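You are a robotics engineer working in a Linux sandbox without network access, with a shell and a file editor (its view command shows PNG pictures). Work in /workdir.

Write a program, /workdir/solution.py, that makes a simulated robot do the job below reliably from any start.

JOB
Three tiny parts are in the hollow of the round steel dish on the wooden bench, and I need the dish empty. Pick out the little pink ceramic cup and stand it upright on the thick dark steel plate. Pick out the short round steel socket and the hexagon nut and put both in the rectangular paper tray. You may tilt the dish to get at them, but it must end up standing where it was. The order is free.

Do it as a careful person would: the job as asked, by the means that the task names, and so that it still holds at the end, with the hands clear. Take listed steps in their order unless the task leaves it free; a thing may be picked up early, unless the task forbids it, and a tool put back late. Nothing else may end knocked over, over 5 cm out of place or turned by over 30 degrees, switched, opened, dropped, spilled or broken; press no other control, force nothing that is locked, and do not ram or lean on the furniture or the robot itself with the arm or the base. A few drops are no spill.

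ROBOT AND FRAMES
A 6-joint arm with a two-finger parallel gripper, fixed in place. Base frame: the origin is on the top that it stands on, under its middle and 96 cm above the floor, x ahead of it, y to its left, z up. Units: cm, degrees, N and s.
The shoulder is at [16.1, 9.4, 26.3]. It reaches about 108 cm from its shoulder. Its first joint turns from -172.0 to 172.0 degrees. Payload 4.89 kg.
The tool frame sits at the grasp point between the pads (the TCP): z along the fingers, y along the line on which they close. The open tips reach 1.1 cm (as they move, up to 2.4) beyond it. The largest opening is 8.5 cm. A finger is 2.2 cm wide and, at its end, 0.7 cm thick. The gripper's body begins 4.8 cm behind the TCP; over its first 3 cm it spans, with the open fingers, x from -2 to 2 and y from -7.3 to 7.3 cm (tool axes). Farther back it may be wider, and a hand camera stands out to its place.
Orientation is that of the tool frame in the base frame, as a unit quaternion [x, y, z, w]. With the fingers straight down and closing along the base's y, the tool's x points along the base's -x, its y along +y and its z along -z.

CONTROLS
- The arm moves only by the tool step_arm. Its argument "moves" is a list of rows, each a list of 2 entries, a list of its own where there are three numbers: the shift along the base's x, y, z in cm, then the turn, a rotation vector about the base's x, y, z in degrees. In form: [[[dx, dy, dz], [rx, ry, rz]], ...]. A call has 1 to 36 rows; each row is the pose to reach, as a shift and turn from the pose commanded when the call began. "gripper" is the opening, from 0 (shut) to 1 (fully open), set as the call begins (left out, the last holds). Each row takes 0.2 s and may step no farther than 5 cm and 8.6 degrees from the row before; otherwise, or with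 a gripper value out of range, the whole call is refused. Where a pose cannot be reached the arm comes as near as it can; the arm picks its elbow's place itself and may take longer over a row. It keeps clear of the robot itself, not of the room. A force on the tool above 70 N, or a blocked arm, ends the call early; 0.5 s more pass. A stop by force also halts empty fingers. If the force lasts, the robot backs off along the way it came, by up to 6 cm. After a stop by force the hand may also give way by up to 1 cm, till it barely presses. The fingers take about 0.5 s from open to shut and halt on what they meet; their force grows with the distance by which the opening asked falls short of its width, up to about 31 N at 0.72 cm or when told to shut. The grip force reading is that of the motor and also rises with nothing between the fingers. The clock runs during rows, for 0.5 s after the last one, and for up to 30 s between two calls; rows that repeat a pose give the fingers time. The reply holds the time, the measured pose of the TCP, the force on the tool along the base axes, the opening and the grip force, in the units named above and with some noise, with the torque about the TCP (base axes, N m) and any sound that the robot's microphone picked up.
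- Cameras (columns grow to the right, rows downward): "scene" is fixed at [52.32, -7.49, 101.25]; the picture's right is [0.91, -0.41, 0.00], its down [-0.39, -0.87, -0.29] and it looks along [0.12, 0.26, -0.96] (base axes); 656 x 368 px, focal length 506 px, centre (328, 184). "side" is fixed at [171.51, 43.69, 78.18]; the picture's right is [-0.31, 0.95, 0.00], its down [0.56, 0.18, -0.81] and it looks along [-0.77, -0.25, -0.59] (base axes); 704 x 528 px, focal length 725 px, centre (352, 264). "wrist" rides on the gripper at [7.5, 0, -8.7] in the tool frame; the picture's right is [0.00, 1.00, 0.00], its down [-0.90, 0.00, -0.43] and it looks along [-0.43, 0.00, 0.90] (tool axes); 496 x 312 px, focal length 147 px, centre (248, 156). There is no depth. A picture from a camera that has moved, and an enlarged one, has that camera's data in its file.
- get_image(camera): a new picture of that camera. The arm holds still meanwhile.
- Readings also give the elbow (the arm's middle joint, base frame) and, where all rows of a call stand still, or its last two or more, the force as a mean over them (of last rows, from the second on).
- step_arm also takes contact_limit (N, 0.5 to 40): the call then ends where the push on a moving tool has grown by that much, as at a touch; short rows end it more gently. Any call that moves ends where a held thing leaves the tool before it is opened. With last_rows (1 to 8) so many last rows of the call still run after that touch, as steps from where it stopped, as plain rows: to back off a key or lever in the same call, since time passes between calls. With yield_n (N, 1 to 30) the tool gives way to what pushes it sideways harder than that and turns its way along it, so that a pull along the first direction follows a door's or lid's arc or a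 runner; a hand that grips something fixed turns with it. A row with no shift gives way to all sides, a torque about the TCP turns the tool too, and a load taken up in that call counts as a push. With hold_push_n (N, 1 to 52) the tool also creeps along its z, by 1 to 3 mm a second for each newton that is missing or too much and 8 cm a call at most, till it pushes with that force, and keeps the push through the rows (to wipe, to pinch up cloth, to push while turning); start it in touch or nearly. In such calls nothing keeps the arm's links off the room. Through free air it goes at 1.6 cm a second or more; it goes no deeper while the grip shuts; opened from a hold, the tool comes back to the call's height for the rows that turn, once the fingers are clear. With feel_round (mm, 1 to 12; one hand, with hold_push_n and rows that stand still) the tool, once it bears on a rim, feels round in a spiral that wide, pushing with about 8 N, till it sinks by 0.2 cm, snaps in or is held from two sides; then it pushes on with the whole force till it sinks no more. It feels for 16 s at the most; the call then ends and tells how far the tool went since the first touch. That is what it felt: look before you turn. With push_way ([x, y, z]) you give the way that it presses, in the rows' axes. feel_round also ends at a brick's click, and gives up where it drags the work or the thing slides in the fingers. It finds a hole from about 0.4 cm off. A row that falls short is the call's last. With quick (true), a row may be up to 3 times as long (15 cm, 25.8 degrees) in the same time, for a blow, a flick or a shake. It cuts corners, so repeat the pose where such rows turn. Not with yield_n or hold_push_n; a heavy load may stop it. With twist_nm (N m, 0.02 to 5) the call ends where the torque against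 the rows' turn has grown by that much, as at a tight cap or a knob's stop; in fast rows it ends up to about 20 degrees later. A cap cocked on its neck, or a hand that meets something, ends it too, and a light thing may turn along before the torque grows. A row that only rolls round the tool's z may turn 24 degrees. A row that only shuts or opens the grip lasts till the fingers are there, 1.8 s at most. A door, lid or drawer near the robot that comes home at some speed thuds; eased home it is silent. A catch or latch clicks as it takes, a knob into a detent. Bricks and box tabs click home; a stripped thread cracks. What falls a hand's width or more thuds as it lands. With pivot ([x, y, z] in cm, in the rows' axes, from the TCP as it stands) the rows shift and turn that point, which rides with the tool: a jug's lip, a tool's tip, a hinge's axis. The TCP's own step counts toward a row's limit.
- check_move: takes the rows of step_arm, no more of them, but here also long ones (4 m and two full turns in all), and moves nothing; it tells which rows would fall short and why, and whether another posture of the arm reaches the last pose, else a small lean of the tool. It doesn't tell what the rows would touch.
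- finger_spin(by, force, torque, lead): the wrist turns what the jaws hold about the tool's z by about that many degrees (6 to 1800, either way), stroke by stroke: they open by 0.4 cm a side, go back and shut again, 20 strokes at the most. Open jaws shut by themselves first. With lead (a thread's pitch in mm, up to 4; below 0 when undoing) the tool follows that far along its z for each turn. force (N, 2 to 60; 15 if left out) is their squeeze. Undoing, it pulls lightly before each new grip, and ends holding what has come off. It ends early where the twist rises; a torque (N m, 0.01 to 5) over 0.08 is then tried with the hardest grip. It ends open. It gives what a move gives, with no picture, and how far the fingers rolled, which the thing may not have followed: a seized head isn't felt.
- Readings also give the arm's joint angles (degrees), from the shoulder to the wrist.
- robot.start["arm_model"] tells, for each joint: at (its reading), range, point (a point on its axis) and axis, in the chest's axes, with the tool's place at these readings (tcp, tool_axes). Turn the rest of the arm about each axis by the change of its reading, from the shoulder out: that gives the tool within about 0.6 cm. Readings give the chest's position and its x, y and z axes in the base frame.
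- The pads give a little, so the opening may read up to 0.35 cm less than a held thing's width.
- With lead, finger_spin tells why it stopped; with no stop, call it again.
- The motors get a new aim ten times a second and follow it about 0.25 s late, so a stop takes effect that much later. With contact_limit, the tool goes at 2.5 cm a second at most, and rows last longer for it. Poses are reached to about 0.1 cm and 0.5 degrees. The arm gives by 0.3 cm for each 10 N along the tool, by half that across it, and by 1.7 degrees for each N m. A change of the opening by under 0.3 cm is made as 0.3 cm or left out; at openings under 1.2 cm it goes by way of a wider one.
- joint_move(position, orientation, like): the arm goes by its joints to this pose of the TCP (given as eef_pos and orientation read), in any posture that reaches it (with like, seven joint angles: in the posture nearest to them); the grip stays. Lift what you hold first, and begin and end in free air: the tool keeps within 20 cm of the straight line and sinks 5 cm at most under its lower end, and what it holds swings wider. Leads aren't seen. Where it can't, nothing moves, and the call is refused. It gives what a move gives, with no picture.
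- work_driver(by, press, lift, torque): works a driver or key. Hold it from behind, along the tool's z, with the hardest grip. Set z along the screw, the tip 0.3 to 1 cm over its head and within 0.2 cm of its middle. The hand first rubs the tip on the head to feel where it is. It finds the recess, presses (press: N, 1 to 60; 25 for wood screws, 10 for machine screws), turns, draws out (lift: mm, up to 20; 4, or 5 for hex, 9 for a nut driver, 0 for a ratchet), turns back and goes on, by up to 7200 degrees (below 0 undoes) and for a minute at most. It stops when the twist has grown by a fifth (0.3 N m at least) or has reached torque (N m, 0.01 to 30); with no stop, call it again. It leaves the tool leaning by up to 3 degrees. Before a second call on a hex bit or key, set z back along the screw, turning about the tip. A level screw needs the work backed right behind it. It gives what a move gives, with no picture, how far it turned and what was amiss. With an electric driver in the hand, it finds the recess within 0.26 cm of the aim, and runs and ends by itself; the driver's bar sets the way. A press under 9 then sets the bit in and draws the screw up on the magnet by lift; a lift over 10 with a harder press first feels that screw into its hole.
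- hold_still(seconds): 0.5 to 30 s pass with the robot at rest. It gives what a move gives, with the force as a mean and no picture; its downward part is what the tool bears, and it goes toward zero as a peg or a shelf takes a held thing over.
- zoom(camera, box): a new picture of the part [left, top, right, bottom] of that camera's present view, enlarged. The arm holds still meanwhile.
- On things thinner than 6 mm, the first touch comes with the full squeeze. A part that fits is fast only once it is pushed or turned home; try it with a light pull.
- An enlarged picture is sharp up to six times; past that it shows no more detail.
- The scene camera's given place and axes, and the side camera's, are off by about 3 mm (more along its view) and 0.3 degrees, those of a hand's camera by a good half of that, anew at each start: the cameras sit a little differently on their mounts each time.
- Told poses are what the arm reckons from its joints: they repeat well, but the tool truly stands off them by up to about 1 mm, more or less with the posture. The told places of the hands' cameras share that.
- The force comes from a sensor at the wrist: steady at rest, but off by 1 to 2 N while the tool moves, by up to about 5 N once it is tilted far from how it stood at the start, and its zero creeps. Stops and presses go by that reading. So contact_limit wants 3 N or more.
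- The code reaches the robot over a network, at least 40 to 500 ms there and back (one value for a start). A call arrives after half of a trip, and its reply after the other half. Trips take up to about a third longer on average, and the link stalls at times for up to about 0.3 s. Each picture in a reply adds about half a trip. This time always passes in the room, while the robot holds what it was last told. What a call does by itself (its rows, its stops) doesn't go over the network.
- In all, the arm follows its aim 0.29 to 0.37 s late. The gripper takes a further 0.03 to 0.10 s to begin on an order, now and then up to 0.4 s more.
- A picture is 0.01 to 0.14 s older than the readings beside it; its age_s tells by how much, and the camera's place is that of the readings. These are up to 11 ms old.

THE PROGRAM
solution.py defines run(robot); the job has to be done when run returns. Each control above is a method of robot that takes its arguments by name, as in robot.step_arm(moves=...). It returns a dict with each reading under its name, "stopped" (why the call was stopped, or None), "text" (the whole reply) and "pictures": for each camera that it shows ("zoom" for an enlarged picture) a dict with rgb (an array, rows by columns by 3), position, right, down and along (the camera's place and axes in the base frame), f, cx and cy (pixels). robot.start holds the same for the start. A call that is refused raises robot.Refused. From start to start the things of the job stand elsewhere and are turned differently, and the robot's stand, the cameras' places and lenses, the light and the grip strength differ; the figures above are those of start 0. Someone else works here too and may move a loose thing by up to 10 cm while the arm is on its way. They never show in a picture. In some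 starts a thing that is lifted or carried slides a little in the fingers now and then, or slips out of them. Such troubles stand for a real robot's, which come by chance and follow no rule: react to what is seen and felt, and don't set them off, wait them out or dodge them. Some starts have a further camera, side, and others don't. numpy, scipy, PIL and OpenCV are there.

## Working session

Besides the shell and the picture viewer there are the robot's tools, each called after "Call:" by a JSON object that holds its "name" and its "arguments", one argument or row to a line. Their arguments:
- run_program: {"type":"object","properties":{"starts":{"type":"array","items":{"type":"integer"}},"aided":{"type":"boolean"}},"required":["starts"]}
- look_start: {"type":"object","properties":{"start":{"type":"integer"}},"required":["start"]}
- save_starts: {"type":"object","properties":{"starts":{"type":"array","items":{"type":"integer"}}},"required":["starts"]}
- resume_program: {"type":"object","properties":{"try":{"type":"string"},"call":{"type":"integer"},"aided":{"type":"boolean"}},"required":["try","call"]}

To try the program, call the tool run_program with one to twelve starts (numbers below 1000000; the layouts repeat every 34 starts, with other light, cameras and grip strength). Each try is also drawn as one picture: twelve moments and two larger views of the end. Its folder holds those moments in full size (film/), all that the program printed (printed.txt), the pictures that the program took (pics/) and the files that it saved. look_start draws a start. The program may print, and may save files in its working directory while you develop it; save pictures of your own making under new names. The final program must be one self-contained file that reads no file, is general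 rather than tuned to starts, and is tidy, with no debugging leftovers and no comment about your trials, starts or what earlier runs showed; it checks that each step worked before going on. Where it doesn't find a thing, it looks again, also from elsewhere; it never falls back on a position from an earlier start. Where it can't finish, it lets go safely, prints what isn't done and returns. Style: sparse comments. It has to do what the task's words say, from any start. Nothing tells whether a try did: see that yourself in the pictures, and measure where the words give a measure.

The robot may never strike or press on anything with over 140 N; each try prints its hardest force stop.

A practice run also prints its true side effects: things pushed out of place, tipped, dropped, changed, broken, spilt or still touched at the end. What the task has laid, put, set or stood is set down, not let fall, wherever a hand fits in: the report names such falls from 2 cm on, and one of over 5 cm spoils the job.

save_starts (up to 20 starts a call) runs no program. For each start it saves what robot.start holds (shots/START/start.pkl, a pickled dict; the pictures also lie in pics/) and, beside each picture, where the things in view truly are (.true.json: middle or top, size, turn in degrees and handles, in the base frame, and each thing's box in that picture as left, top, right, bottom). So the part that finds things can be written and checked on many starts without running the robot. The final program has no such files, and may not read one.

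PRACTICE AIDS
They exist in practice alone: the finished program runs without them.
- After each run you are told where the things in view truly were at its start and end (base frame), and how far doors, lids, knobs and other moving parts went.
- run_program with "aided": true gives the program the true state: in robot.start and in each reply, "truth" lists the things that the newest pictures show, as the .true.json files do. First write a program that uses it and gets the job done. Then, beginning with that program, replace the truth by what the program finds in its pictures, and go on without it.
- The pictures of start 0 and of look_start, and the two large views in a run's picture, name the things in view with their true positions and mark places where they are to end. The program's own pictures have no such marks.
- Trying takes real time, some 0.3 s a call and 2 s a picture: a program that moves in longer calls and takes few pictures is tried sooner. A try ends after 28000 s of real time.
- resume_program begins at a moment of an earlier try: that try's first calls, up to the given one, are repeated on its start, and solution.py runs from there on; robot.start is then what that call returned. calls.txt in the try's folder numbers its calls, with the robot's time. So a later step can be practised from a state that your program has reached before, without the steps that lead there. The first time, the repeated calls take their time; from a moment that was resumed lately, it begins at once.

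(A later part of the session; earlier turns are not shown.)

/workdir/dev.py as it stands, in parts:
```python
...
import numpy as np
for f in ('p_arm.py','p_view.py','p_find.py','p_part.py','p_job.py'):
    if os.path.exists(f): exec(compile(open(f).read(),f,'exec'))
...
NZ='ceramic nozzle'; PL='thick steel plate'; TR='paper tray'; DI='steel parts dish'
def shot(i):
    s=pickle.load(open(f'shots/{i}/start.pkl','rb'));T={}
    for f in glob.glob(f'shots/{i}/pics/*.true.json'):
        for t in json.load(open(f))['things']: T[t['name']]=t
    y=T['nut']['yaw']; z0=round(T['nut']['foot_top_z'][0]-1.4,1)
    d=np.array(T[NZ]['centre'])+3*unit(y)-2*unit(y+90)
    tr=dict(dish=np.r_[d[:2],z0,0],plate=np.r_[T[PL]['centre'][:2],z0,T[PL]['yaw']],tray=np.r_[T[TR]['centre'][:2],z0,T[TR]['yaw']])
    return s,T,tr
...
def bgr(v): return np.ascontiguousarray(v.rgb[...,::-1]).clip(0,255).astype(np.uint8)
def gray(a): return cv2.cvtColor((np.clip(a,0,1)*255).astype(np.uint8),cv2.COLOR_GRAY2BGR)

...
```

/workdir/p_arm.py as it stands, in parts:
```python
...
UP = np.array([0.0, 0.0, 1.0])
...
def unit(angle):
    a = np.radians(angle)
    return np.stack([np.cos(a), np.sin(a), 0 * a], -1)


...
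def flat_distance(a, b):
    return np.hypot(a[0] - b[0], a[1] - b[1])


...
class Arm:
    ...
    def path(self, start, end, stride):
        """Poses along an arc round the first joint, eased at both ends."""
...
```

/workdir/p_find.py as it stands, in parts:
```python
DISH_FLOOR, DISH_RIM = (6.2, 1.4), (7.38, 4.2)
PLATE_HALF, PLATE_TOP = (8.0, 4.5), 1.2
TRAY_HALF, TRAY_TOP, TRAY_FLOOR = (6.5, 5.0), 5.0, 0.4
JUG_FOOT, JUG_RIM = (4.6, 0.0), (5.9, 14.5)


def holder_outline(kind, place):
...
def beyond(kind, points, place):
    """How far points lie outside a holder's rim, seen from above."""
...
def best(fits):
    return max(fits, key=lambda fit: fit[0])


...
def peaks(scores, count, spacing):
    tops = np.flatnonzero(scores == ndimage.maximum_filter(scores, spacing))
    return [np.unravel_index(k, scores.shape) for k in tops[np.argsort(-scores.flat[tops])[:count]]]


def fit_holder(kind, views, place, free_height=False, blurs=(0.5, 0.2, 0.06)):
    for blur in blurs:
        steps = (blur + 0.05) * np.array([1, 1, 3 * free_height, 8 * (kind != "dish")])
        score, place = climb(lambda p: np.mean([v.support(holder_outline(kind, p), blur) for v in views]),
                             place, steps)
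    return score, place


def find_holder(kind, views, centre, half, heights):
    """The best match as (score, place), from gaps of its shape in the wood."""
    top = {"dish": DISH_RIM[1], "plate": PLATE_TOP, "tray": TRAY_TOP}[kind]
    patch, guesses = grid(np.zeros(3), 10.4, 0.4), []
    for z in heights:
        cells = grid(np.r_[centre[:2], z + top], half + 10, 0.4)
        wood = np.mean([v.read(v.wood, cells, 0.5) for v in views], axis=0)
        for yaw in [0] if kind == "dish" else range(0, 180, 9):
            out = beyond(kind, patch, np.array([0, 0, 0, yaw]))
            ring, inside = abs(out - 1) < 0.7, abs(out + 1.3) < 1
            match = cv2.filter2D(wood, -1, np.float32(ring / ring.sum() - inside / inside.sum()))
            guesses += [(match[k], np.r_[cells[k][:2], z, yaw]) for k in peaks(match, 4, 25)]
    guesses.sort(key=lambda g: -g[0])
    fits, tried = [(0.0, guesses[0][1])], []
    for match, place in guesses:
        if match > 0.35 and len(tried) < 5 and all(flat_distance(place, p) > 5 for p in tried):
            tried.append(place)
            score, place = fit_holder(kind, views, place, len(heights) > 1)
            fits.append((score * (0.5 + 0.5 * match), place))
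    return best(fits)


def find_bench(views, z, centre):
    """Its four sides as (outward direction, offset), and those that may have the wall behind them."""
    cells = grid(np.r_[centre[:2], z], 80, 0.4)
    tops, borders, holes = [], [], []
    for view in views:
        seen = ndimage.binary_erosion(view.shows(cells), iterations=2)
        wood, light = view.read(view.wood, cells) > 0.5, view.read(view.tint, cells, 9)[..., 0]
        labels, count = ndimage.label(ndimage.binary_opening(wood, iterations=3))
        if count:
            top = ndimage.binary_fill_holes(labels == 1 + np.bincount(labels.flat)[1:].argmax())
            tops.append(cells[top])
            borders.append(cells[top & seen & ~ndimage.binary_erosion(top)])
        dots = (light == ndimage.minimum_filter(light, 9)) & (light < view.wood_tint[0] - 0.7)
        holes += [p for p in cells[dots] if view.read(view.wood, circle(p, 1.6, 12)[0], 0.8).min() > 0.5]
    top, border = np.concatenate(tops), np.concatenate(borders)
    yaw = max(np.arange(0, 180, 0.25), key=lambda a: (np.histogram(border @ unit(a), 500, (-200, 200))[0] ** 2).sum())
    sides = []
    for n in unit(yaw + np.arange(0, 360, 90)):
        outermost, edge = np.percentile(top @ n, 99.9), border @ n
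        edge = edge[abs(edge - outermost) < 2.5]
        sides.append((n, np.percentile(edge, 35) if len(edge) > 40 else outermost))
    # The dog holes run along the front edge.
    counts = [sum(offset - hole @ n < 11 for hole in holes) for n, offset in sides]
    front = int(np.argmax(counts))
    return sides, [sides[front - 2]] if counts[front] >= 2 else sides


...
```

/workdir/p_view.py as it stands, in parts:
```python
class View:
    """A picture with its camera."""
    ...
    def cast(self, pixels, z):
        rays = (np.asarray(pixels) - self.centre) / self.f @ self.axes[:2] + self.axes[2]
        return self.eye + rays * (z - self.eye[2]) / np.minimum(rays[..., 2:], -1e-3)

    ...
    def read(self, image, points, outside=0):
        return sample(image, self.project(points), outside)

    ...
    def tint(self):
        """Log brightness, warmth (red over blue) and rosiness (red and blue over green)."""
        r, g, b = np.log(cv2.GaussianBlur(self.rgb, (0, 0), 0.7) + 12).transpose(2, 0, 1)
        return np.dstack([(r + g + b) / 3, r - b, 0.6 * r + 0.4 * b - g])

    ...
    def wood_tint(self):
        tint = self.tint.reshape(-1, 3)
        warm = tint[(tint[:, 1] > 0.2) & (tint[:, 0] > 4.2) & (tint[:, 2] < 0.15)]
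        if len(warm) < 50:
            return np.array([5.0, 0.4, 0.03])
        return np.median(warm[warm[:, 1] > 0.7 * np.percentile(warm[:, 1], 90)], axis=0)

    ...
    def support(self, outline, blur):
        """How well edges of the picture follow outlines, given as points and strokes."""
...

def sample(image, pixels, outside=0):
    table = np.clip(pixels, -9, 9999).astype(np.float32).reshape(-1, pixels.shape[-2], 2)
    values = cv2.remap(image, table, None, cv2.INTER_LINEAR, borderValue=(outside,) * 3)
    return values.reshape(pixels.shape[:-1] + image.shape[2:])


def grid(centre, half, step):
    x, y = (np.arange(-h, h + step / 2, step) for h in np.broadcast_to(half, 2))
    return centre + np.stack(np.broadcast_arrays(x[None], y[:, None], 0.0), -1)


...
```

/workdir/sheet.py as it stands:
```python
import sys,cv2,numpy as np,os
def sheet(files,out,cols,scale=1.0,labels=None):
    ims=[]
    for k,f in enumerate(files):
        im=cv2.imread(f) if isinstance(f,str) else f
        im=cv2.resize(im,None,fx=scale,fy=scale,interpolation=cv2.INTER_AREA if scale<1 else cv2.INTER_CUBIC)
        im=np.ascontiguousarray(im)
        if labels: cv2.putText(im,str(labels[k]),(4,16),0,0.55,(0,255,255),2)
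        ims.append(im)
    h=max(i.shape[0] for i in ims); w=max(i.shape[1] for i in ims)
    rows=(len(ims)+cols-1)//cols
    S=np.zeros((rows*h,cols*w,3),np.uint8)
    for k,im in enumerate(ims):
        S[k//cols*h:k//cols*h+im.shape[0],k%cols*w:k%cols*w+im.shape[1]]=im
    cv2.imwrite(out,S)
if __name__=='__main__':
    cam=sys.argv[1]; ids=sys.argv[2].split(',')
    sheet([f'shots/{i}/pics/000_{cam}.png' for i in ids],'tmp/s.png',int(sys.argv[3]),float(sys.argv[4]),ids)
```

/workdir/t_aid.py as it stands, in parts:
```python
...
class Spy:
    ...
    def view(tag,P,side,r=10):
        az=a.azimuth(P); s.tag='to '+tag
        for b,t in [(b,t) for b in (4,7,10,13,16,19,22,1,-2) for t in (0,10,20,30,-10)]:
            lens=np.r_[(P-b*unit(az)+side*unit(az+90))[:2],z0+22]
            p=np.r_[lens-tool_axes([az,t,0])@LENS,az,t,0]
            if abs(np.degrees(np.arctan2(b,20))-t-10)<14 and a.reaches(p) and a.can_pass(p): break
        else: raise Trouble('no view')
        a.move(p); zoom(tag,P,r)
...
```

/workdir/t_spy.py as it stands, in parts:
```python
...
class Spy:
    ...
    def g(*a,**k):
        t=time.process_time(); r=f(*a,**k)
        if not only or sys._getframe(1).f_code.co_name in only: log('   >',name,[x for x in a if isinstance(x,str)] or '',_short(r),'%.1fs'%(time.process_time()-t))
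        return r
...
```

View /workdir/tmp/a.png

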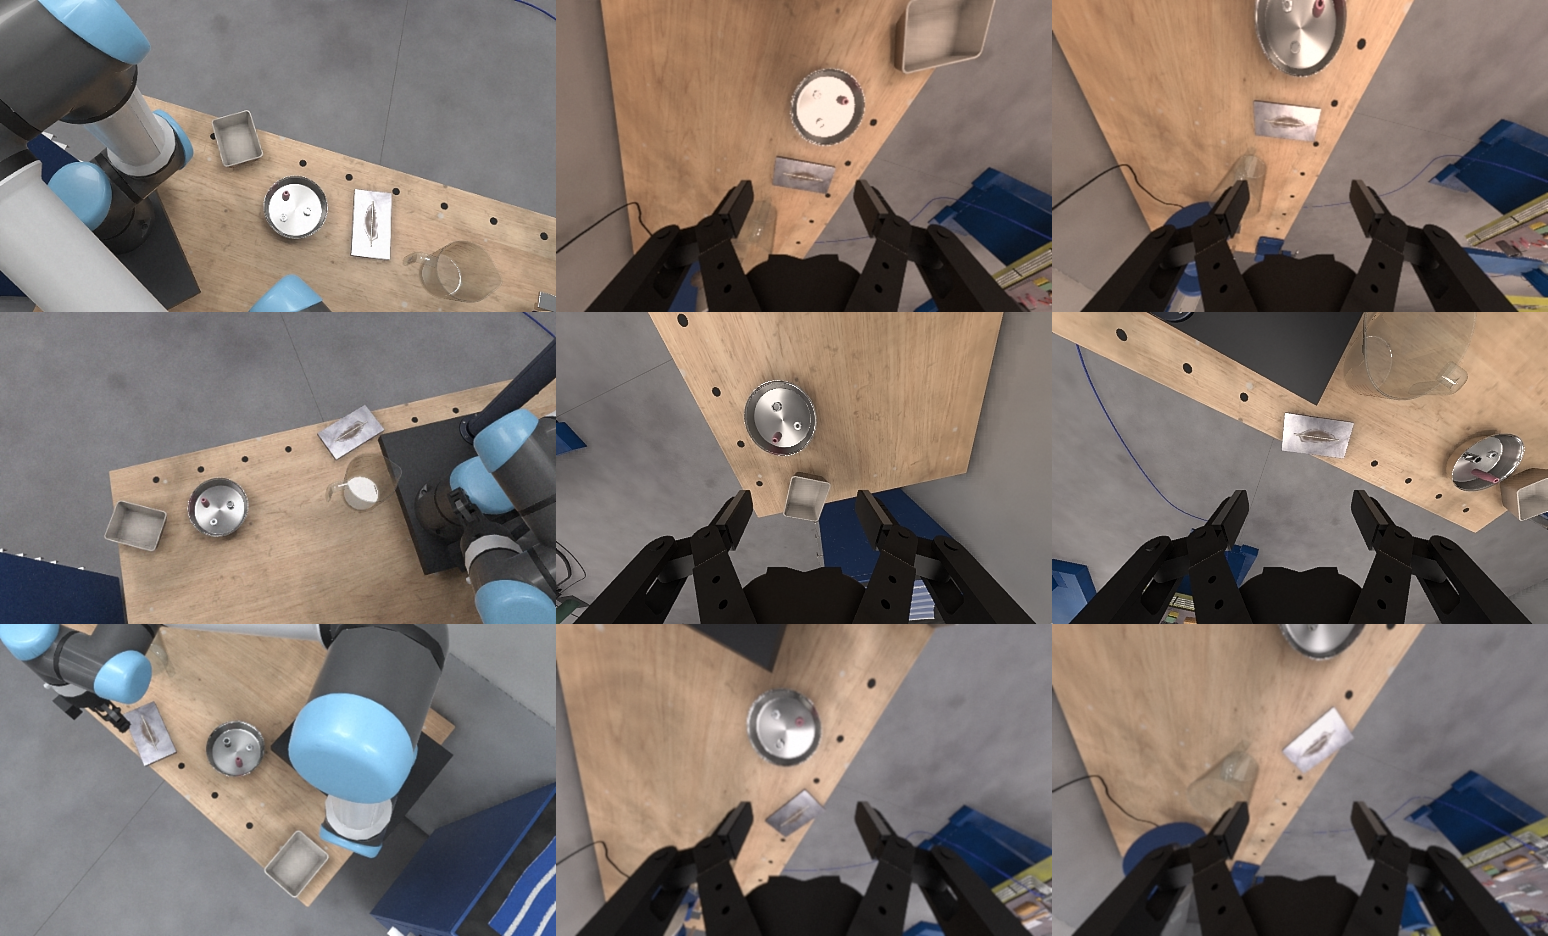

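Call:
{"name": "save_starts", "arguments": {
  "starts": [44,48,52,100,102,103,104,105,106,107,108,109,110,111,112,113,114,115,116,117]
}}

```text
shots/44: start.pkl, pics/000_scene.true.json, pics/000_wrist.true.json, pics/000_side.true.json
shots/48: start.pkl, pics/000_scene.true.json, pics/000_wrist.true.json, pics/000_side.true.json
shots/52: start.pkl, pics/000_scene.true.json, pics/000_wrist.true.json, pics/000_side.true.json
shots/100: start.pkl, pics/000_scene.true.json, pics/000_wrist.true.json, pics/000_side.true.json
shots/102: start.pkl, pics/000_scene.true.json, pics/000_wrist.true.json, pics/000_side.true.json
shots/103: start.pkl, pics/000_scene.true.json, pics/000_wrist.true.json, pics/000_side.true.json
shots/104: start.pkl, pics/000_scene.true.json, pics/000_wrist.true.json, pics/000_side.true.json
shots/105: start.pkl, pics/000_scene.true.json, pics/000_wrist.true.json, pics/000_side.true.json
shots/106: start.pkl, pics/000_scene.true.json, pics/000_wrist.true.json, pics/000_side.true.json
shots/107: start.pkl, pics/000_scene.true.json, pics/000_wrist.true.json, pics/000_side.true.json
shots/108: start.pkl, pics/000_scene.true.json, pics/000_wrist.true.json, pics/000_side.true.json
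shots/109: start.pkl, pics/000_scene.true.json, pics/000_wrist.true.json, pics/000_side.true.json
shots/110: start.pkl, pics/000_scene.true.json, pics/000_wrist.true.json, pics/000_side.true.json
shots/111: start.pkl, pics/000_scene.true.json, pics/000_wrist.true.json, pics/000_side.true.json
shots/112: start.pkl, pics/000_scene.true.json, pics/000_wrist.true.json, pics/000_side.true.json
shots/113: start.pkl, pics/000_scene.true.json, pics/000_wrist.true.json, pics/000_side.true.json
shots/114: start.pkl, pics/000_scene.true.json, pics/000_wrist.true.json, pics/000_side.true.json
shots/115: start.pkl, pics/000_scene.true.json, pics/000_wrist.true.json, pics/000_side.true.json
shots/116: start.pkl, pics/000_scene.true.json, pics/000_wrist.true.json, pics/000_side.true.json
shots/117: start.pkl, pics/000_scene.true.json, pics/000_wrist.true.json, pics/000_side.true.json
```

Call:
{"name": "save_starts", "arguments": {
  "starts": [118,119,120,121,122,123,124,125,126,127,128,130,131,132,133,134,136,137,138,139]
}}

```text
shots/118: start.pkl, pics/000_scene.true.json, pics/000_wrist.true.json, pics/000_side.true.json
shots/119: start.pkl, pics/000_scene.true.json, pics/000_wrist.true.json, pics/000_side.true.json
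shots/120: start.pkl, pics/000_scene.true.json, pics/000_wrist.true.json, pics/000_side.true.json
shots/121: start.pkl, pics/000_scene.true.json, pics/000_wrist.true.json, pics/000_side.true.json
shots/122: start.pkl, pics/000_scene.true.json, pics/000_wrist.true.json, pics/000_side.true.json
shots/123: start.pkl, pics/000_scene.true.json, pics/000_wrist.true.json, pics/000_side.true.json
shots/124: start.pkl, pics/000_scene.true.json, pics/000_wrist.true.json, pics/000_side.true.json
shots/125: start.pkl, pics/000_scene.true.json, pics/000_wrist.true.json, pics/000_side.true.json
shots/126: start.pkl, pics/000_scene.true.json, pics/000_wrist.true.json, pics/000_side.true.json
shots/127: start.pkl, pics/000_scene.true.json, pics/000_wrist.true.json, pics/000_side.true.json
shots/128: start.pkl, pics/000_scene.true.json, pics/000_wrist.true.json, pics/000_side.true.json
shots/130: start.pkl, pics/000_scene.true.json, pics/000_wrist.true.json, pics/000_side.true.json
shots/131: start.pkl, pics/000_scene.true.json, pics/000_wrist.true.json, pics/000_side.true.json
shots/132: start.pkl, pics/000_scene.true.json, pics/000_wrist.true.json, pics/000_side.true.json
shots/133: start.pkl, pics/000_scene.true.json, pics/000_wrist.true.json, pics/000_side.true.json
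shots/134: start.pkl, pics/000_scene.true.json, pics/000_wrist.true.json, pics/000_side.true.json
shots/136: start.pkl, pics/000_scene.true.json, pics/000_wrist.true.json, pics/000_side.true.json
shots/137: start.pkl, pics/000_scene.true.json, pics/000_wrist.true.json, pics/000_side.true.json
shots/138: start.pkl, pics/000_scene.true.json, pics/000_wrist.true.json, pics/000_side.true.json
shots/139: start.pkl, pics/000_scene.true.json, pics/000_wrist.true.json, pics/000_side.true.json
```

Call:
{"name": "save_starts", "arguments": {
  "starts": [140,141,142,143,144,145,146,147,148,149,150,151,152,153,154,155,156,157,158,159]
}}

```text
shots/140: start.pkl, pics/000_scene.true.json, pics/000_wrist.true.json, pics/000_side.true.json
shots/141: start.pkl, pics/000_scene.true.json, pics/000_wrist.true.json, pics/000_side.true.json
shots/142: start.pkl, pics/000_scene.true.json, pics/000_wrist.true.json, pics/000_side.true.json
shots/143: start.pkl, pics/000_scene.true.json, pics/000_wrist.true.json, pics/000_side.true.json
shots/144: start.pkl, pics/000_scene.true.json, pics/000_wrist.true.json, pics/000_side.true.json
shots/145: start.pkl, pics/000_scene.true.json, pics/000_wrist.true.json, pics/000_side.true.json
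shots/146: start.pkl, pics/000_scene.true.json, pics/000_wrist.true.json, pics/000_side.true.json
shots/147: start.pkl, pics/000_scene.true.json, pics/000_wrist.true.json, pics/000_side.true.json
shots/148: start.pkl, pics/000_scene.true.json, pics/000_wrist.true.json, pics/000_side.true.json
shots/149: start.pkl, pics/000_scene.true.json, pics/000_wrist.true.json, pics/000_side.true.json
shots/150: start.pkl, pics/000_scene.true.json, pics/000_wrist.true.json, pics/000_side.true.json
shots/151: start.pkl, pics/000_scene.true.json, pics/000_wrist.true.json, pics/000_side.true.json
shots/152: start.pkl, pics/000_scene.true.json, pics/000_wrist.true.json, pics/000_side.true.json
shots/153: start.pkl, pics/000_scene.true.json, pics/000_wrist.true.json, pics/000_side.true.json
shots/154: start.pkl, pics/000_scene.true.json, pics/000_wrist.true.json, pics/000_side.true.json
shots/155: start.pkl, pics/000_scene.true.json, pics/000_wrist.true.json, pics/000_side.true.json
shots/156: start.pkl, pics/000_scene.true.json, pics/000_wrist.true.json, pics/000_side.true.json
shots/157: start.pkl, pics/000_scene.true.json, pics/000_wrist.true.json, pics/000_side.true.json
shots/158: start.pkl, pics/000_scene.true.json, pics/000_wrist.true.json, pics/000_side.true.json
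shots/159: start.pkl, pics/000_scene.true.json, pics/000_wrist.true.json, pics/000_side.true.json
```

Call:
{"name": "save_starts", "arguments": {
  "starts": [160,161,162,164,165,166,167,180,182,184,188,193,199,200,214,216,218,222,227,233]
}}

```text
shots/160: start.pkl, pics/000_scene.true.json, pics/000_wrist.true.json, pics/000_side.true.json
shots/161: start.pkl, pics/000_scene.true.json, pics/000_wrist.true.json, pics/000_side.true.json
shots/162: start.pkl, pics/000_scene.true.json, pics/000_wrist.true.json, pics/000_side.true.json
shots/164: start.pkl, pics/000_scene.true.json, pics/000_wrist.true.json, pics/000_side.true.json
shots/165: start.pkl, pics/000_scene.true.json, pics/000_wrist.true.json, pics/000_side.true.json
shots/166: start.pkl, pics/000_scene.true.json, pics/000_wrist.true.json, pics/000_side.true.json
shots/167: start.pkl, pics/000_scene.true.json, pics/000_wrist.true.json, pics/000_side.true.json
shots/180: start.pkl, pics/000_scene.true.json, pics/000_wrist.true.json, pics/000_side.true.json
shots/182: start.pkl, pics/000_scene.true.json, pics/000_wrist.true.json, pics/000_side.true.json
shots/184: start.pkl, pics/000_scene.true.json, pics/000_wrist.true.json, pics/000_side.true.json
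shots/188: start.pkl, pics/000_scene.true.json, pics/000_wrist.true.json, pics/000_side.true.json
shots/193: start.pkl, pics/000_scene.true.json, pics/000_wrist.true.json, pics/000_side.true.json
shots/199: start.pkl, pics/000_scene.true.json, pics/000_wrist.true.json, pics/000_side.true.json
shots/200: start.pkl, pics/000_scene.true.json, pics/000_wrist.true.json, pics/000_side.true.json
shots/214: start.pkl, pics/000_scene.true.json, pics/000_wrist.true.json, pics/000_side.true.json
shots/216: start.pkl, pics/000_scene.true.json, pics/000_wrist.true.json, pics/000_side.true.json
shots/218: start.pkl, pics/000_scene.true.json, pics/000_wrist.true.json, pics/000_side.true.json
shots/222: start.pkl, pics/000_scene.true.json, pics/000_wrist.true.json, pics/000_side.true.json
shots/227: start.pkl, pics/000_scene.true.json, pics/000_wrist.true.json, pics/000_side.true.json
shots/233: start.pkl, pics/000_scene.true.json, pics/000_wrist.true.json, pics/000_side.true.json
```

```bash
cd /workdir && cat > t13.py <<'E'
from dev import *
import sys
from multiprocessing import Pool
def one(i):
    s,T,tr=shot(i); v=View(s['pictures']['scene']); c=v.cast(v.centre,0)
    sc,d=find_holder('dish',[v],c,70,range(-20,13,4)); out=[i,('dish',sc,flat_distance(d,tr['dish']))]
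    for k in ('plate','tray'):
        sc,p=find_holder(k,[v],tr['dish'],70,[tr['dish'][2]]); t=fit_holder(k,[v],tr[k],blurs=(.2,.06))[0]
        out.append((k,sc,flat_distance(p,tr[k]),t))
    return out
if __name__=='__main__':
    ids=sorted(int(d) for d in os.listdir('shots') if os.path.exists(f'shots/{d}/start.pkl'))
    ok=[]
    for i in ids:
        try: shot(i); ok.append(i)
        except Exception as e: print(i,'skip',e)
    R=Pool(2).map(one,ok)
    for r in R:
        if any(x[2]>2.5 or x[1]<.4 for x in r[1:]): print(r[0],[(x[0],*np.round(x[1:],2).tolist()) for x in r[1:] if x[2]>2.5 or x[1]<.4])
    print(len(R))
E
export OMP_NUM_THREADS=1; time python t13.py
```

```text
44 [('tray', 0.36, 39.0, 0.65)]
125 [('plate', 0.28, 48.75, 0.25)]
184 [('tray', 0.34, 52.83, 0.72)]
218 [('tray', 0.36, 52.74, 0.75)]
118
real	1m22.562s
user	2m36.380s
sys	0m2.298s
```

```bash
cd /workdir && cat > t14.py <<'E'
from dev import *
rows=[]
for i in (125,184):
    s,T,tr=shot(i); v=View(s['pictures']['scene'])
    rows.append(np.hstack([bgr(v),gray(v.wood)]))
cv2.imwrite('tmp/a.png',np.vstack(rows))
E
python t14.py
```

```text
(no output)
```

View /workdir/tmp/a.png

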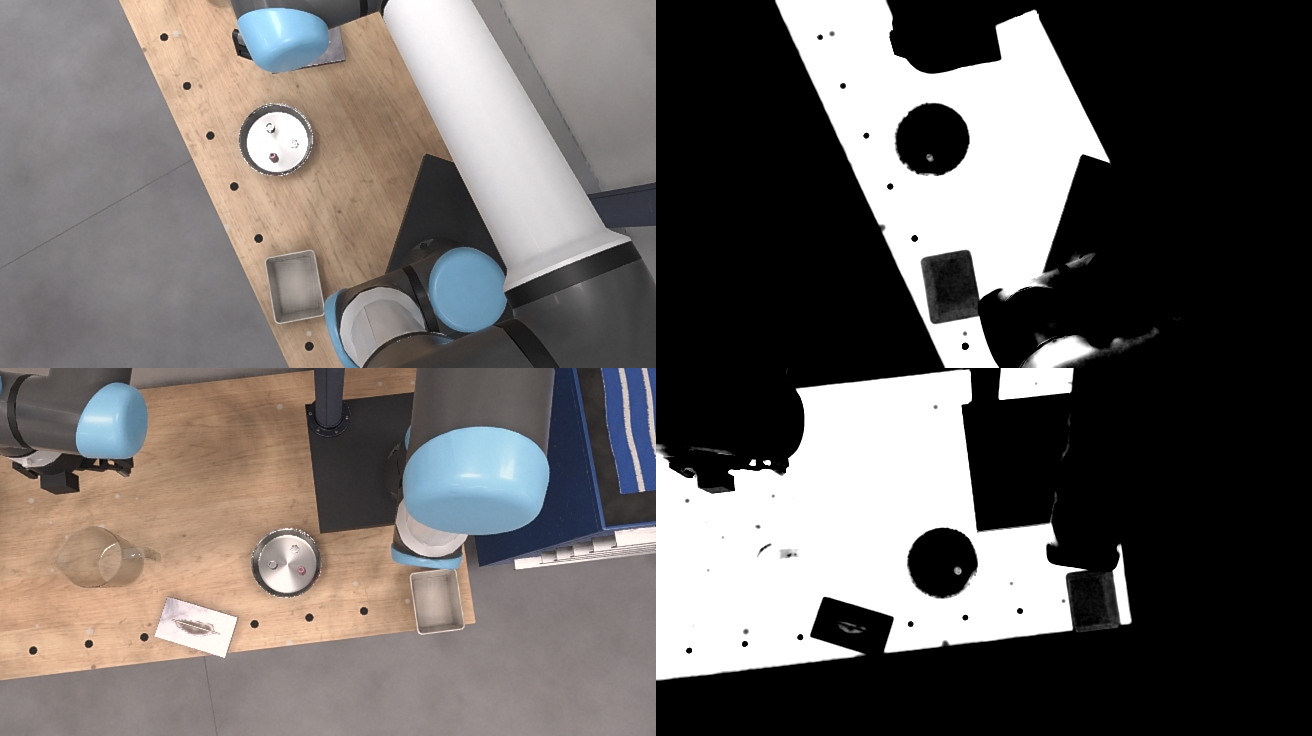

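```bash
cd /workdir && python - <<'E'
s=open('p_find.py').read()
a=s.index('def find_holder'); b=s.index('def find_bench')
s=s[:a]+'''def find_holder(kind, views, centre, half, heights, taken=()):
    """The best match as (score, place): the edges of its rim, with wood round it and none inside."""
    patch, guesses = grid(np.zeros(3), 10.4, 0.4), []
    for z in heights:
        cells = grid(np.r_[centre[:2], z + RIMS[kind]], half + 10, 0.4)
        wood = np.mean([v.read(v.wood, cells, 0.5) for v in views], axis=0)
        edges = [np.mean([v.support((cells[..., None, :], unit(a)), 0.3) for v in views], axis=0) for a in (0, 45)]
        free = np.all([beyond(other, cells, place) > 2 for other, place in taken], axis=0)
        for yaw in [0] if kind == "dish" else range(0, 180, 6):
            out = beyond(kind, patch, np.array([0, 0, 0, yaw]))
            rim, facing = np.exp(-(out / 0.3) ** 2), np.arctan2(*np.gradient(out))
            follows = sum(cv2.filter2D(edge, -1, -wave(2 * facing) * rim / rim.sum())
                          for edge, wave in zip(edges, (np.cos, np.sin)))
            ring, inside = abs(out - 1) < 0.7, abs(out + 1.3) < 1
            apart = 0.6 + 0.4 * cv2.filter2D(wood, -1, ring / ring.sum() - inside / inside.sum())
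            match = follows * apart * free
            guesses += [(match[k], apart[k], np.r_[cells[k][:2], z, yaw]) for k in peaks(match, 4, 25)]
    fits, tried = [], []
    for _, apart, place in sorted(guesses, key=lambda g: -g[0]):
        if len(tried) < 4 and all(flat_distance(place, p) > 5 for p in tried):
            tried.append(place)
            score, place = fit_holder(kind, views, place, len(heights) > 1)
            fits.append((score * apart, place))
    return best(fits)


'''+s[b:]
s=s.replace("JUG_FOOT, JUG_RIM = (4.6, 0.0), (5.9, 14.5)\n","JUG_FOOT, JUG_RIM = (4.6, 0.0), (5.9, 14.5)\nRIMS = {\"dish\": DISH_RIM[1], \"plate\": PLATE_TOP, \"tray\": TRAY_TOP}\n")
open('p_find.py','w').write(s)
E
cat > t13.py <<'E'
from dev import *
import sys
from multiprocessing import Pool
cv2.setNumThreads(1)
def one(i):
    s,T,tr=shot(i); v=View(s['pictures']['scene']); c=v.cast(v.centre,0); out=[i]
    sc,d=find_holder('dish',[v],c,70,range(-20,13,4)); out.append(('dish',sc,flat_distance(d,tr['dish']),d[2]-tr['dish'][2],find_holder('dish',[v],c,70,range(-20,13,4),[('dish',tr['dish'])])[0]))
    for k in ('plate','tray'):
        sc,p=find_holder(k,[v],tr['dish'],70,[tr['dish'][2]],[('dish',tr['dish'])]); t=fit_holder(k,[v],tr[k],blurs=(.2,.06))[0]
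        out.append((k,sc,flat_distance(p,tr[k]),t,find_holder(k,[v],tr['dish'],70,[tr['dish'][2]],tr.items())[0]))
    return out
if __name__=='__main__':
    ok=sorted(int(d) for d in os.listdir('shots') if os.path.exists(f'shots/{d}/start.pkl'))
    R=Pool(2).map(one,ok)
    for r in R:
        if any(x[2]>2.5 or x[1]<.42 for x in r[1:]): print(r[0],[(x[0],*np.round(x[1:],2).tolist()) for x in r[1:] if x[2]>2.5 or x[1]<.42])
    print(len(R))
    for k in (1,2,3): A=np.array([r[k][1:] for r in R]); print(R[0][k][0],np.percentile(A,[0,5,50,95,100],axis=0).T.round(2).tolist())
E
export OMP_NUM_THREADS=1; time python t13.py
```

```text
multiprocessing.pool.RemoteTraceback: 
"""
Traceback (most recent call last):
  File "/workdir/t13.py", line 7, in one
    sc,d=find_holder('dish',[v],c,70,range(-20,13,4)); out.append(('dish',sc,flat_distance(d,tr['dish']),d[2]-tr['dish'][2],find_holder('dish',[v],c,70,range(-20,13,4),[('dish',tr['dish'])])[0]))
         ~~~~~~~~~~~^^^^^^^^^^^^^^^^^^^^^^^^^^^^^^^^^
  File "p_find.py", line 61, in find_holder
    edges = [np.mean([v.support((cells[..., None, :], unit(a)), 0.3) for v in views], axis=0) for a in (0, 45)]
                      ~~~~~~~~~^^^^^^^^^^^^^^^^^^^^^^^^^^^^^^^^^^^^^
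  File "p_view.py", line 77, in support
    field = sample(self.edges(blur * self.scale(points.reshape(-1, 3).mean(0))), pixels)
  File "p_view.py", line 84, in sample
    values = cv2.remap(image, table, None, cv2.INTER_LINEAR, borderValue=(outside,) * 3)
cv2.error: OpenCV(4.12.0) /io/opencv/modules/imgproc/src/imgwarp.cpp:1713: error: (-215:Assertion failed) dst.cols < SHRT_MAX && dst.rows < SHRT_MAX && src.cols < SHRT_MAX && src.rows < SHRT_MAX in function 'remap'

"""

The above exception was the direct cause of the following exception:

Traceback (most recent call last):
  File "/workdir/t13.py", line 14, in <module>
    R=Pool(2).map(one,ok)
cv2.error: OpenCV(4.12.0) /io/opencv/modules/imgproc/src/imgwarp.cpp:1713: error: (-215:Assertion failed) dst.cols < SHRT_MAX && dst.rows < SHRT_MAX && src.cols < SHRT_MAX && src.rows < SHRT_MAX in function 'remap'


real	0m1.208s
user	0m1.319s
sys	0m0.306s
```

```bash
cd /workdir && python - <<'E'
s=open('p_view.py').read()
a=s.index('def sample'); b=s.index('def grid')
s=s[:a]+'''def sample(image, pixels, outside=0):
    count = pixels.size // 2
    table = np.zeros((count // 256 + 1, 256, 2), np.float32)
    table.reshape(-1, 2)[:count] = np.clip(pixels, -9, 9999).reshape(-1, 2)
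    values = cv2.remap(image, table, None, cv2.INTER_LINEAR, borderValue=(outside,) * 3)
    return values.reshape(256 * len(table), -1)[:count].reshape(pixels.shape[:-1] + image.shape[2:])


'''+s[b:]
open('p_view.py','w').write(s)
E
export OMP_NUM_THREADS=1; time python t13.py
```

```text
125 [('plate', 0.29, 51.03, 0.25, 0.28)]
118
dish [[0.59, 0.62, 0.67, 0.71, 0.72], [0.04, 0.17, 0.57, 1.21, 1.73], [0.46, 1.03, 1.64, 2.54, 3.2], [0.16, 0.19, 0.23, 0.32, 0.52]]
plate [[0.29, 0.66, 0.76, 0.81, 0.82], [0.0, 0.13, 0.48, 0.89, 51.03], [0.25, 0.7, 0.78, 0.82, 0.83], [0.2, 0.23, 0.27, 0.36, 0.48]]
tray [[0.47, 0.53, 0.68, 0.75, 0.78], [0.02, 0.12, 0.51, 1.05, 1.47], [0.44, 0.62, 0.74, 0.8, 0.81], [0.19, 0.23, 0.3, 0.37, 0.42]]
real	6m25.138s
user	12m17.273s
sys	0m9.013s
```

```bash
cd /workdir && cat > t15.py <<'E'
from dev import *
from multiprocessing import Pool
cv2.setNumThreads(1)
def jug_scores(view,feet,holders):
    spokes=unit(np.arange(0,360,12))
    facing = ((view.eye - feet) * (spokes - 0.09 * UP)).sum(-1, keepdims=True) > JUG_FOOT[0]
    outline = feet + np.where(facing, *(r * spokes + z * UP for r, z in (JUG_FOOT, JUG_RIM)))
    shade = np.dstack([cv2.GaussianBlur(view.tint @ np.float32([1, 0, 5]), (0, 0), 0.8), view.tint[..., 1]])
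    inner, outer = (view.read(shade, outline + side * spokes) for side in (-0.9, 0.9))
    on_wood = np.minimum(inner[..., 1], outer[..., 1]) > 0.5 * view.wood_tint[1]
    s=(np.clip((outer - inner)[..., 0] / 0.15, -1, 1) * on_wood).mean(-1); n=on_wood.mean(-1)
    free=np.all([beyond(k,feet[:,0],p)>4 for k,p in holders.items()],0)
    return s*free,n
def jugtruth(T):
    y=T['nut']['yaw']; d=np.array(T[NZ]['centre'])+3*unit(y)-2*unit(y+90); return d+35*unit(y)-4.4*unit(y+90)
def one(i):
    s,T,tr=shot(i); j=jugtruth(T); feet=grid(tr['dish'][:3],50,.8).reshape(-1,1,3); d=np.hypot(*(feet[:,0]-j)[:,:2].T); out=[i]
    for c in ('scene','side'):
        if c not in s['pictures']: out+= [0,0,0]; continue
        sc,n=jug_scores(View(s['pictures'][c]),feet,tr); q=sc/np.maximum(n,.7)
        k=np.argmax(q-9*(d>2.5)); out+=[q[k],n[k],q[d>7].max()]
    return out
if __name__=='__main__':
    ok=sorted(int(d) for d in os.listdir('shots') if os.path.exists(f'shots/{d}/start.pkl'))
    R=np.array(Pool(2).map(one,ok))
    for r in R[np.argsort(R[:,1])]:
        if r[1]<.7 or r[3]>.42: print(int(r[0]),int(r[0])%34,r[1:].round(2).tolist())
    print(np.percentile(R[:,1:],[0,5,25,50,95,100],axis=0).T.round(2))
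E
export OMP_NUM_THREADS=1; time python t15.py
```

```text
7 7 [0.0, 0.0, 0.38, 0.7, 0.63, 0.67]
32 32 [0.0, 0.0, 0.36, 0.86, 0.8, 0.42]
31 31 [0.0, 0.0, 0.42, 0.9, 0.63, 0.6]
19 19 [0.0, 0.0, 0.39, 0.73, 0.9, 0.51]
119 17 [0.0, 0.0, 0.45, 0.65, 0.93, 0.33]
102 0 [0.0, 0.0, 0.4, 0.78, 0.6, 0.56]
148 12 [0.0, 0.0, 0.52, 0.66, 0.83, 0.62]
126 24 [0.0, 0.0, 0.33, 0.83, 1.0, 0.34]
159 23 [0.0, 0.0, 0.42, 0.5, 0.4, 0.59]
182 12 [0.0, 0.0, 0.64, 0.7, 1.0, 0.69]
200 30 [0.0, 0.0, 0.48, 0.42, 0.37, 0.7]
214 10 [0.0, 0.0, 0.39, 0.0, 0.0, 0.64]
132 30 [0.05, 0.03, 0.74, 0.59, 0.97, 0.64]
134 32 [0.05, 0.03, 0.32, 0.8, 0.73, 0.4]
30 30 [0.05, 0.03, 0.71, 0.61, 0.77, 0.86]
107 5 [0.08, 0.2, 0.41, 0.69, 1.0, 0.64]
12 12 [0.08, 0.27, 0.57, 0.92, 0.77, 0.63]
121 19 [0.09, 0.17, 0.41, 0.58, 1.0, 0.59]
145 9 [0.1, 0.07, 0.39, 0.83, 1.0, 0.49]
5 5 [0.1, 0.17, 0.46, 0.53, 0.4, 0.43]
146 10 [0.19, 0.13, 0.68, 0.86, 0.67, 0.58]
14 14 [0.19, 0.17, 0.48, 0.28, 0.3, 0.77]
116 14 [0.23, 0.17, 0.47, 0.73, 1.0, 0.89]
26 26 [0.25, 0.23, 0.39, 0.63, 1.0, 0.52]
125 23 [0.33, 0.23, 0.33, 0.52, 0.5, 0.56]
141 5 [0.36, 0.27, 0.41, 0.72, 1.0, 0.65]
110 8 [0.41, 0.3, 0.42, 0.82, 1.0, 0.76]
152 16 [0.42, 0.3, 0.44, 0.67, 0.5, 0.51]
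48 14 [0.42, 0.4, 0.38, 0.79, 0.7, 0.68]
115 13 [0.43, 0.53, 0.45, 0.53, 0.93, 0.54]
233 29 [0.46, 0.6, 0.55, 0.82, 0.8, 0.58]
111 9 [0.48, 0.33, 0.44, 0.98, 1.0, 0.52]
166 30 [0.55, 0.47, 0.43, 0.32, 1.0, 0.64]
164 28 [0.56, 0.4, 0.34, 0.85, 1.0, 0.67]
124 22 [0.56, 0.43, 0.47, 0.84, 0.77, 0.56]
227 23 [0.62, 1.0, 0.6, 0.33, 0.27, 0.62]
142 6 [0.67, 1.0, 0.55, 0.37, 0.3, 0.52]
130 28 [0.67, 0.47, 0.36, 0.6, 1.0, 0.52]
138 2 [0.69, 1.0, 0.38, 0.21, 0.3, 0.31]
150 14 [0.69, 0.5, 0.47, 0.37, 1.0, 0.52]
52 18 [0.72, 0.8, 0.64, 0.74, 0.57, 0.53]
23 23 [0.72, 1.0, 0.53, 0.74, 0.53, 0.6]
1 1 [0.72, 0.53, 0.6, 0.48, 0.37, 0.38]
18 18 [0.73, 0.93, 0.46, 0.65, 0.47, 0.76]
165 29 [0.74, 0.97, 0.5, 0.19, 0.23, 0.59]
120 18 [0.75, 0.67, 0.63, 0.61, 0.47, 0.57]
108 6 [0.76, 0.53, 0.46, 0.48, 0.37, 0.53]
222 18 [0.77, 0.8, 0.55, 0.69, 0.53, 0.58]
112 10 [0.79, 0.6, 0.56, 0.72, 0.87, 0.6]
29 29 [0.8, 0.7, 0.53, 0.67, 0.6, 0.64]
154 18 [0.8, 0.9, 0.5, 0.68, 0.63, 0.76]
156 20 [0.8, 0.57, 0.45, 0.83, 0.6, 0.65]
180 10 [0.82, 1.0, 0.58, 0.78, 0.7, 0.58]
117 15 [0.84, 1.0, 0.47, 0.52, 0.37, 0.45]
155 19 [0.84, 1.0, 0.44, 0.69, 0.5, 0.39]
10 10 [0.85, 0.97, 0.57, 0.78, 0.67, 0.68]
37 3 [0.86, 0.93, 0.43, 0.92, 1.0, 0.38]
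216 12 [0.86, 0.73, 0.52, 0.62, 0.67, 0.58]
11 11 [0.87, 1.0, 0.5, 0.85, 0.8, 0.67]
144 8 [0.88, 0.93, 0.49, 0.68, 1.0, 0.57]
3 3 [0.89, 1.0, 0.5, 0.74, 0.6, 0.4]
113 11 [0.9, 1.0, 0.45, 0.74, 0.8, 0.42]
218 14 [0.9, 0.77, 0.51, 0.32, 0.33, 0.8]
2 2 [0.91, 0.67, 0.44, 0.76, 0.53, 0.78]
0 0 [0.91, 1.0, 0.61, 0.65, 0.57, 0.35]
123 21 [0.92, 1.0, 0.45, 0.97, 0.7, 0.45]
105 3 [0.92, 0.9, 0.43, 0.72, 0.57, 0.6]
4 4 [0.93, 0.97, 0.5, 0.56, 0.87, 0.68]
193 23 [0.94, 1.0, 0.48, 0.7, 0.5, 0.51]
199 29 [0.94, 0.87, 0.71, 0.8, 1.0, 0.72]
114 12 [0.95, 1.0, 0.54, 0.54, 0.43, 0.66]
34 0 [0.96, 0.9, 0.44, 0.73, 0.9, 0.49]
16 16 [0.97, 0.8, 0.46, 0.33, 0.27, 0.48]
131 29 [0.98, 0.9, 0.47, 0.8, 1.0, 0.62]
[[0.   0.   0.44 0.82 0.96 0.99]
 [0.   0.   0.4  0.75 1.   1.  ]
 [0.32 0.34 0.38 0.41 0.63 0.74]
 [0.   0.21 0.54 0.69 0.9  0.99]
 [0.   0.26 0.48 0.68 1.   1.  ]
 [0.31 0.36 0.46 0.56 0.76 0.89]]
real	0m16.590s
user	0m26.883s
sys	0m4.070s
```

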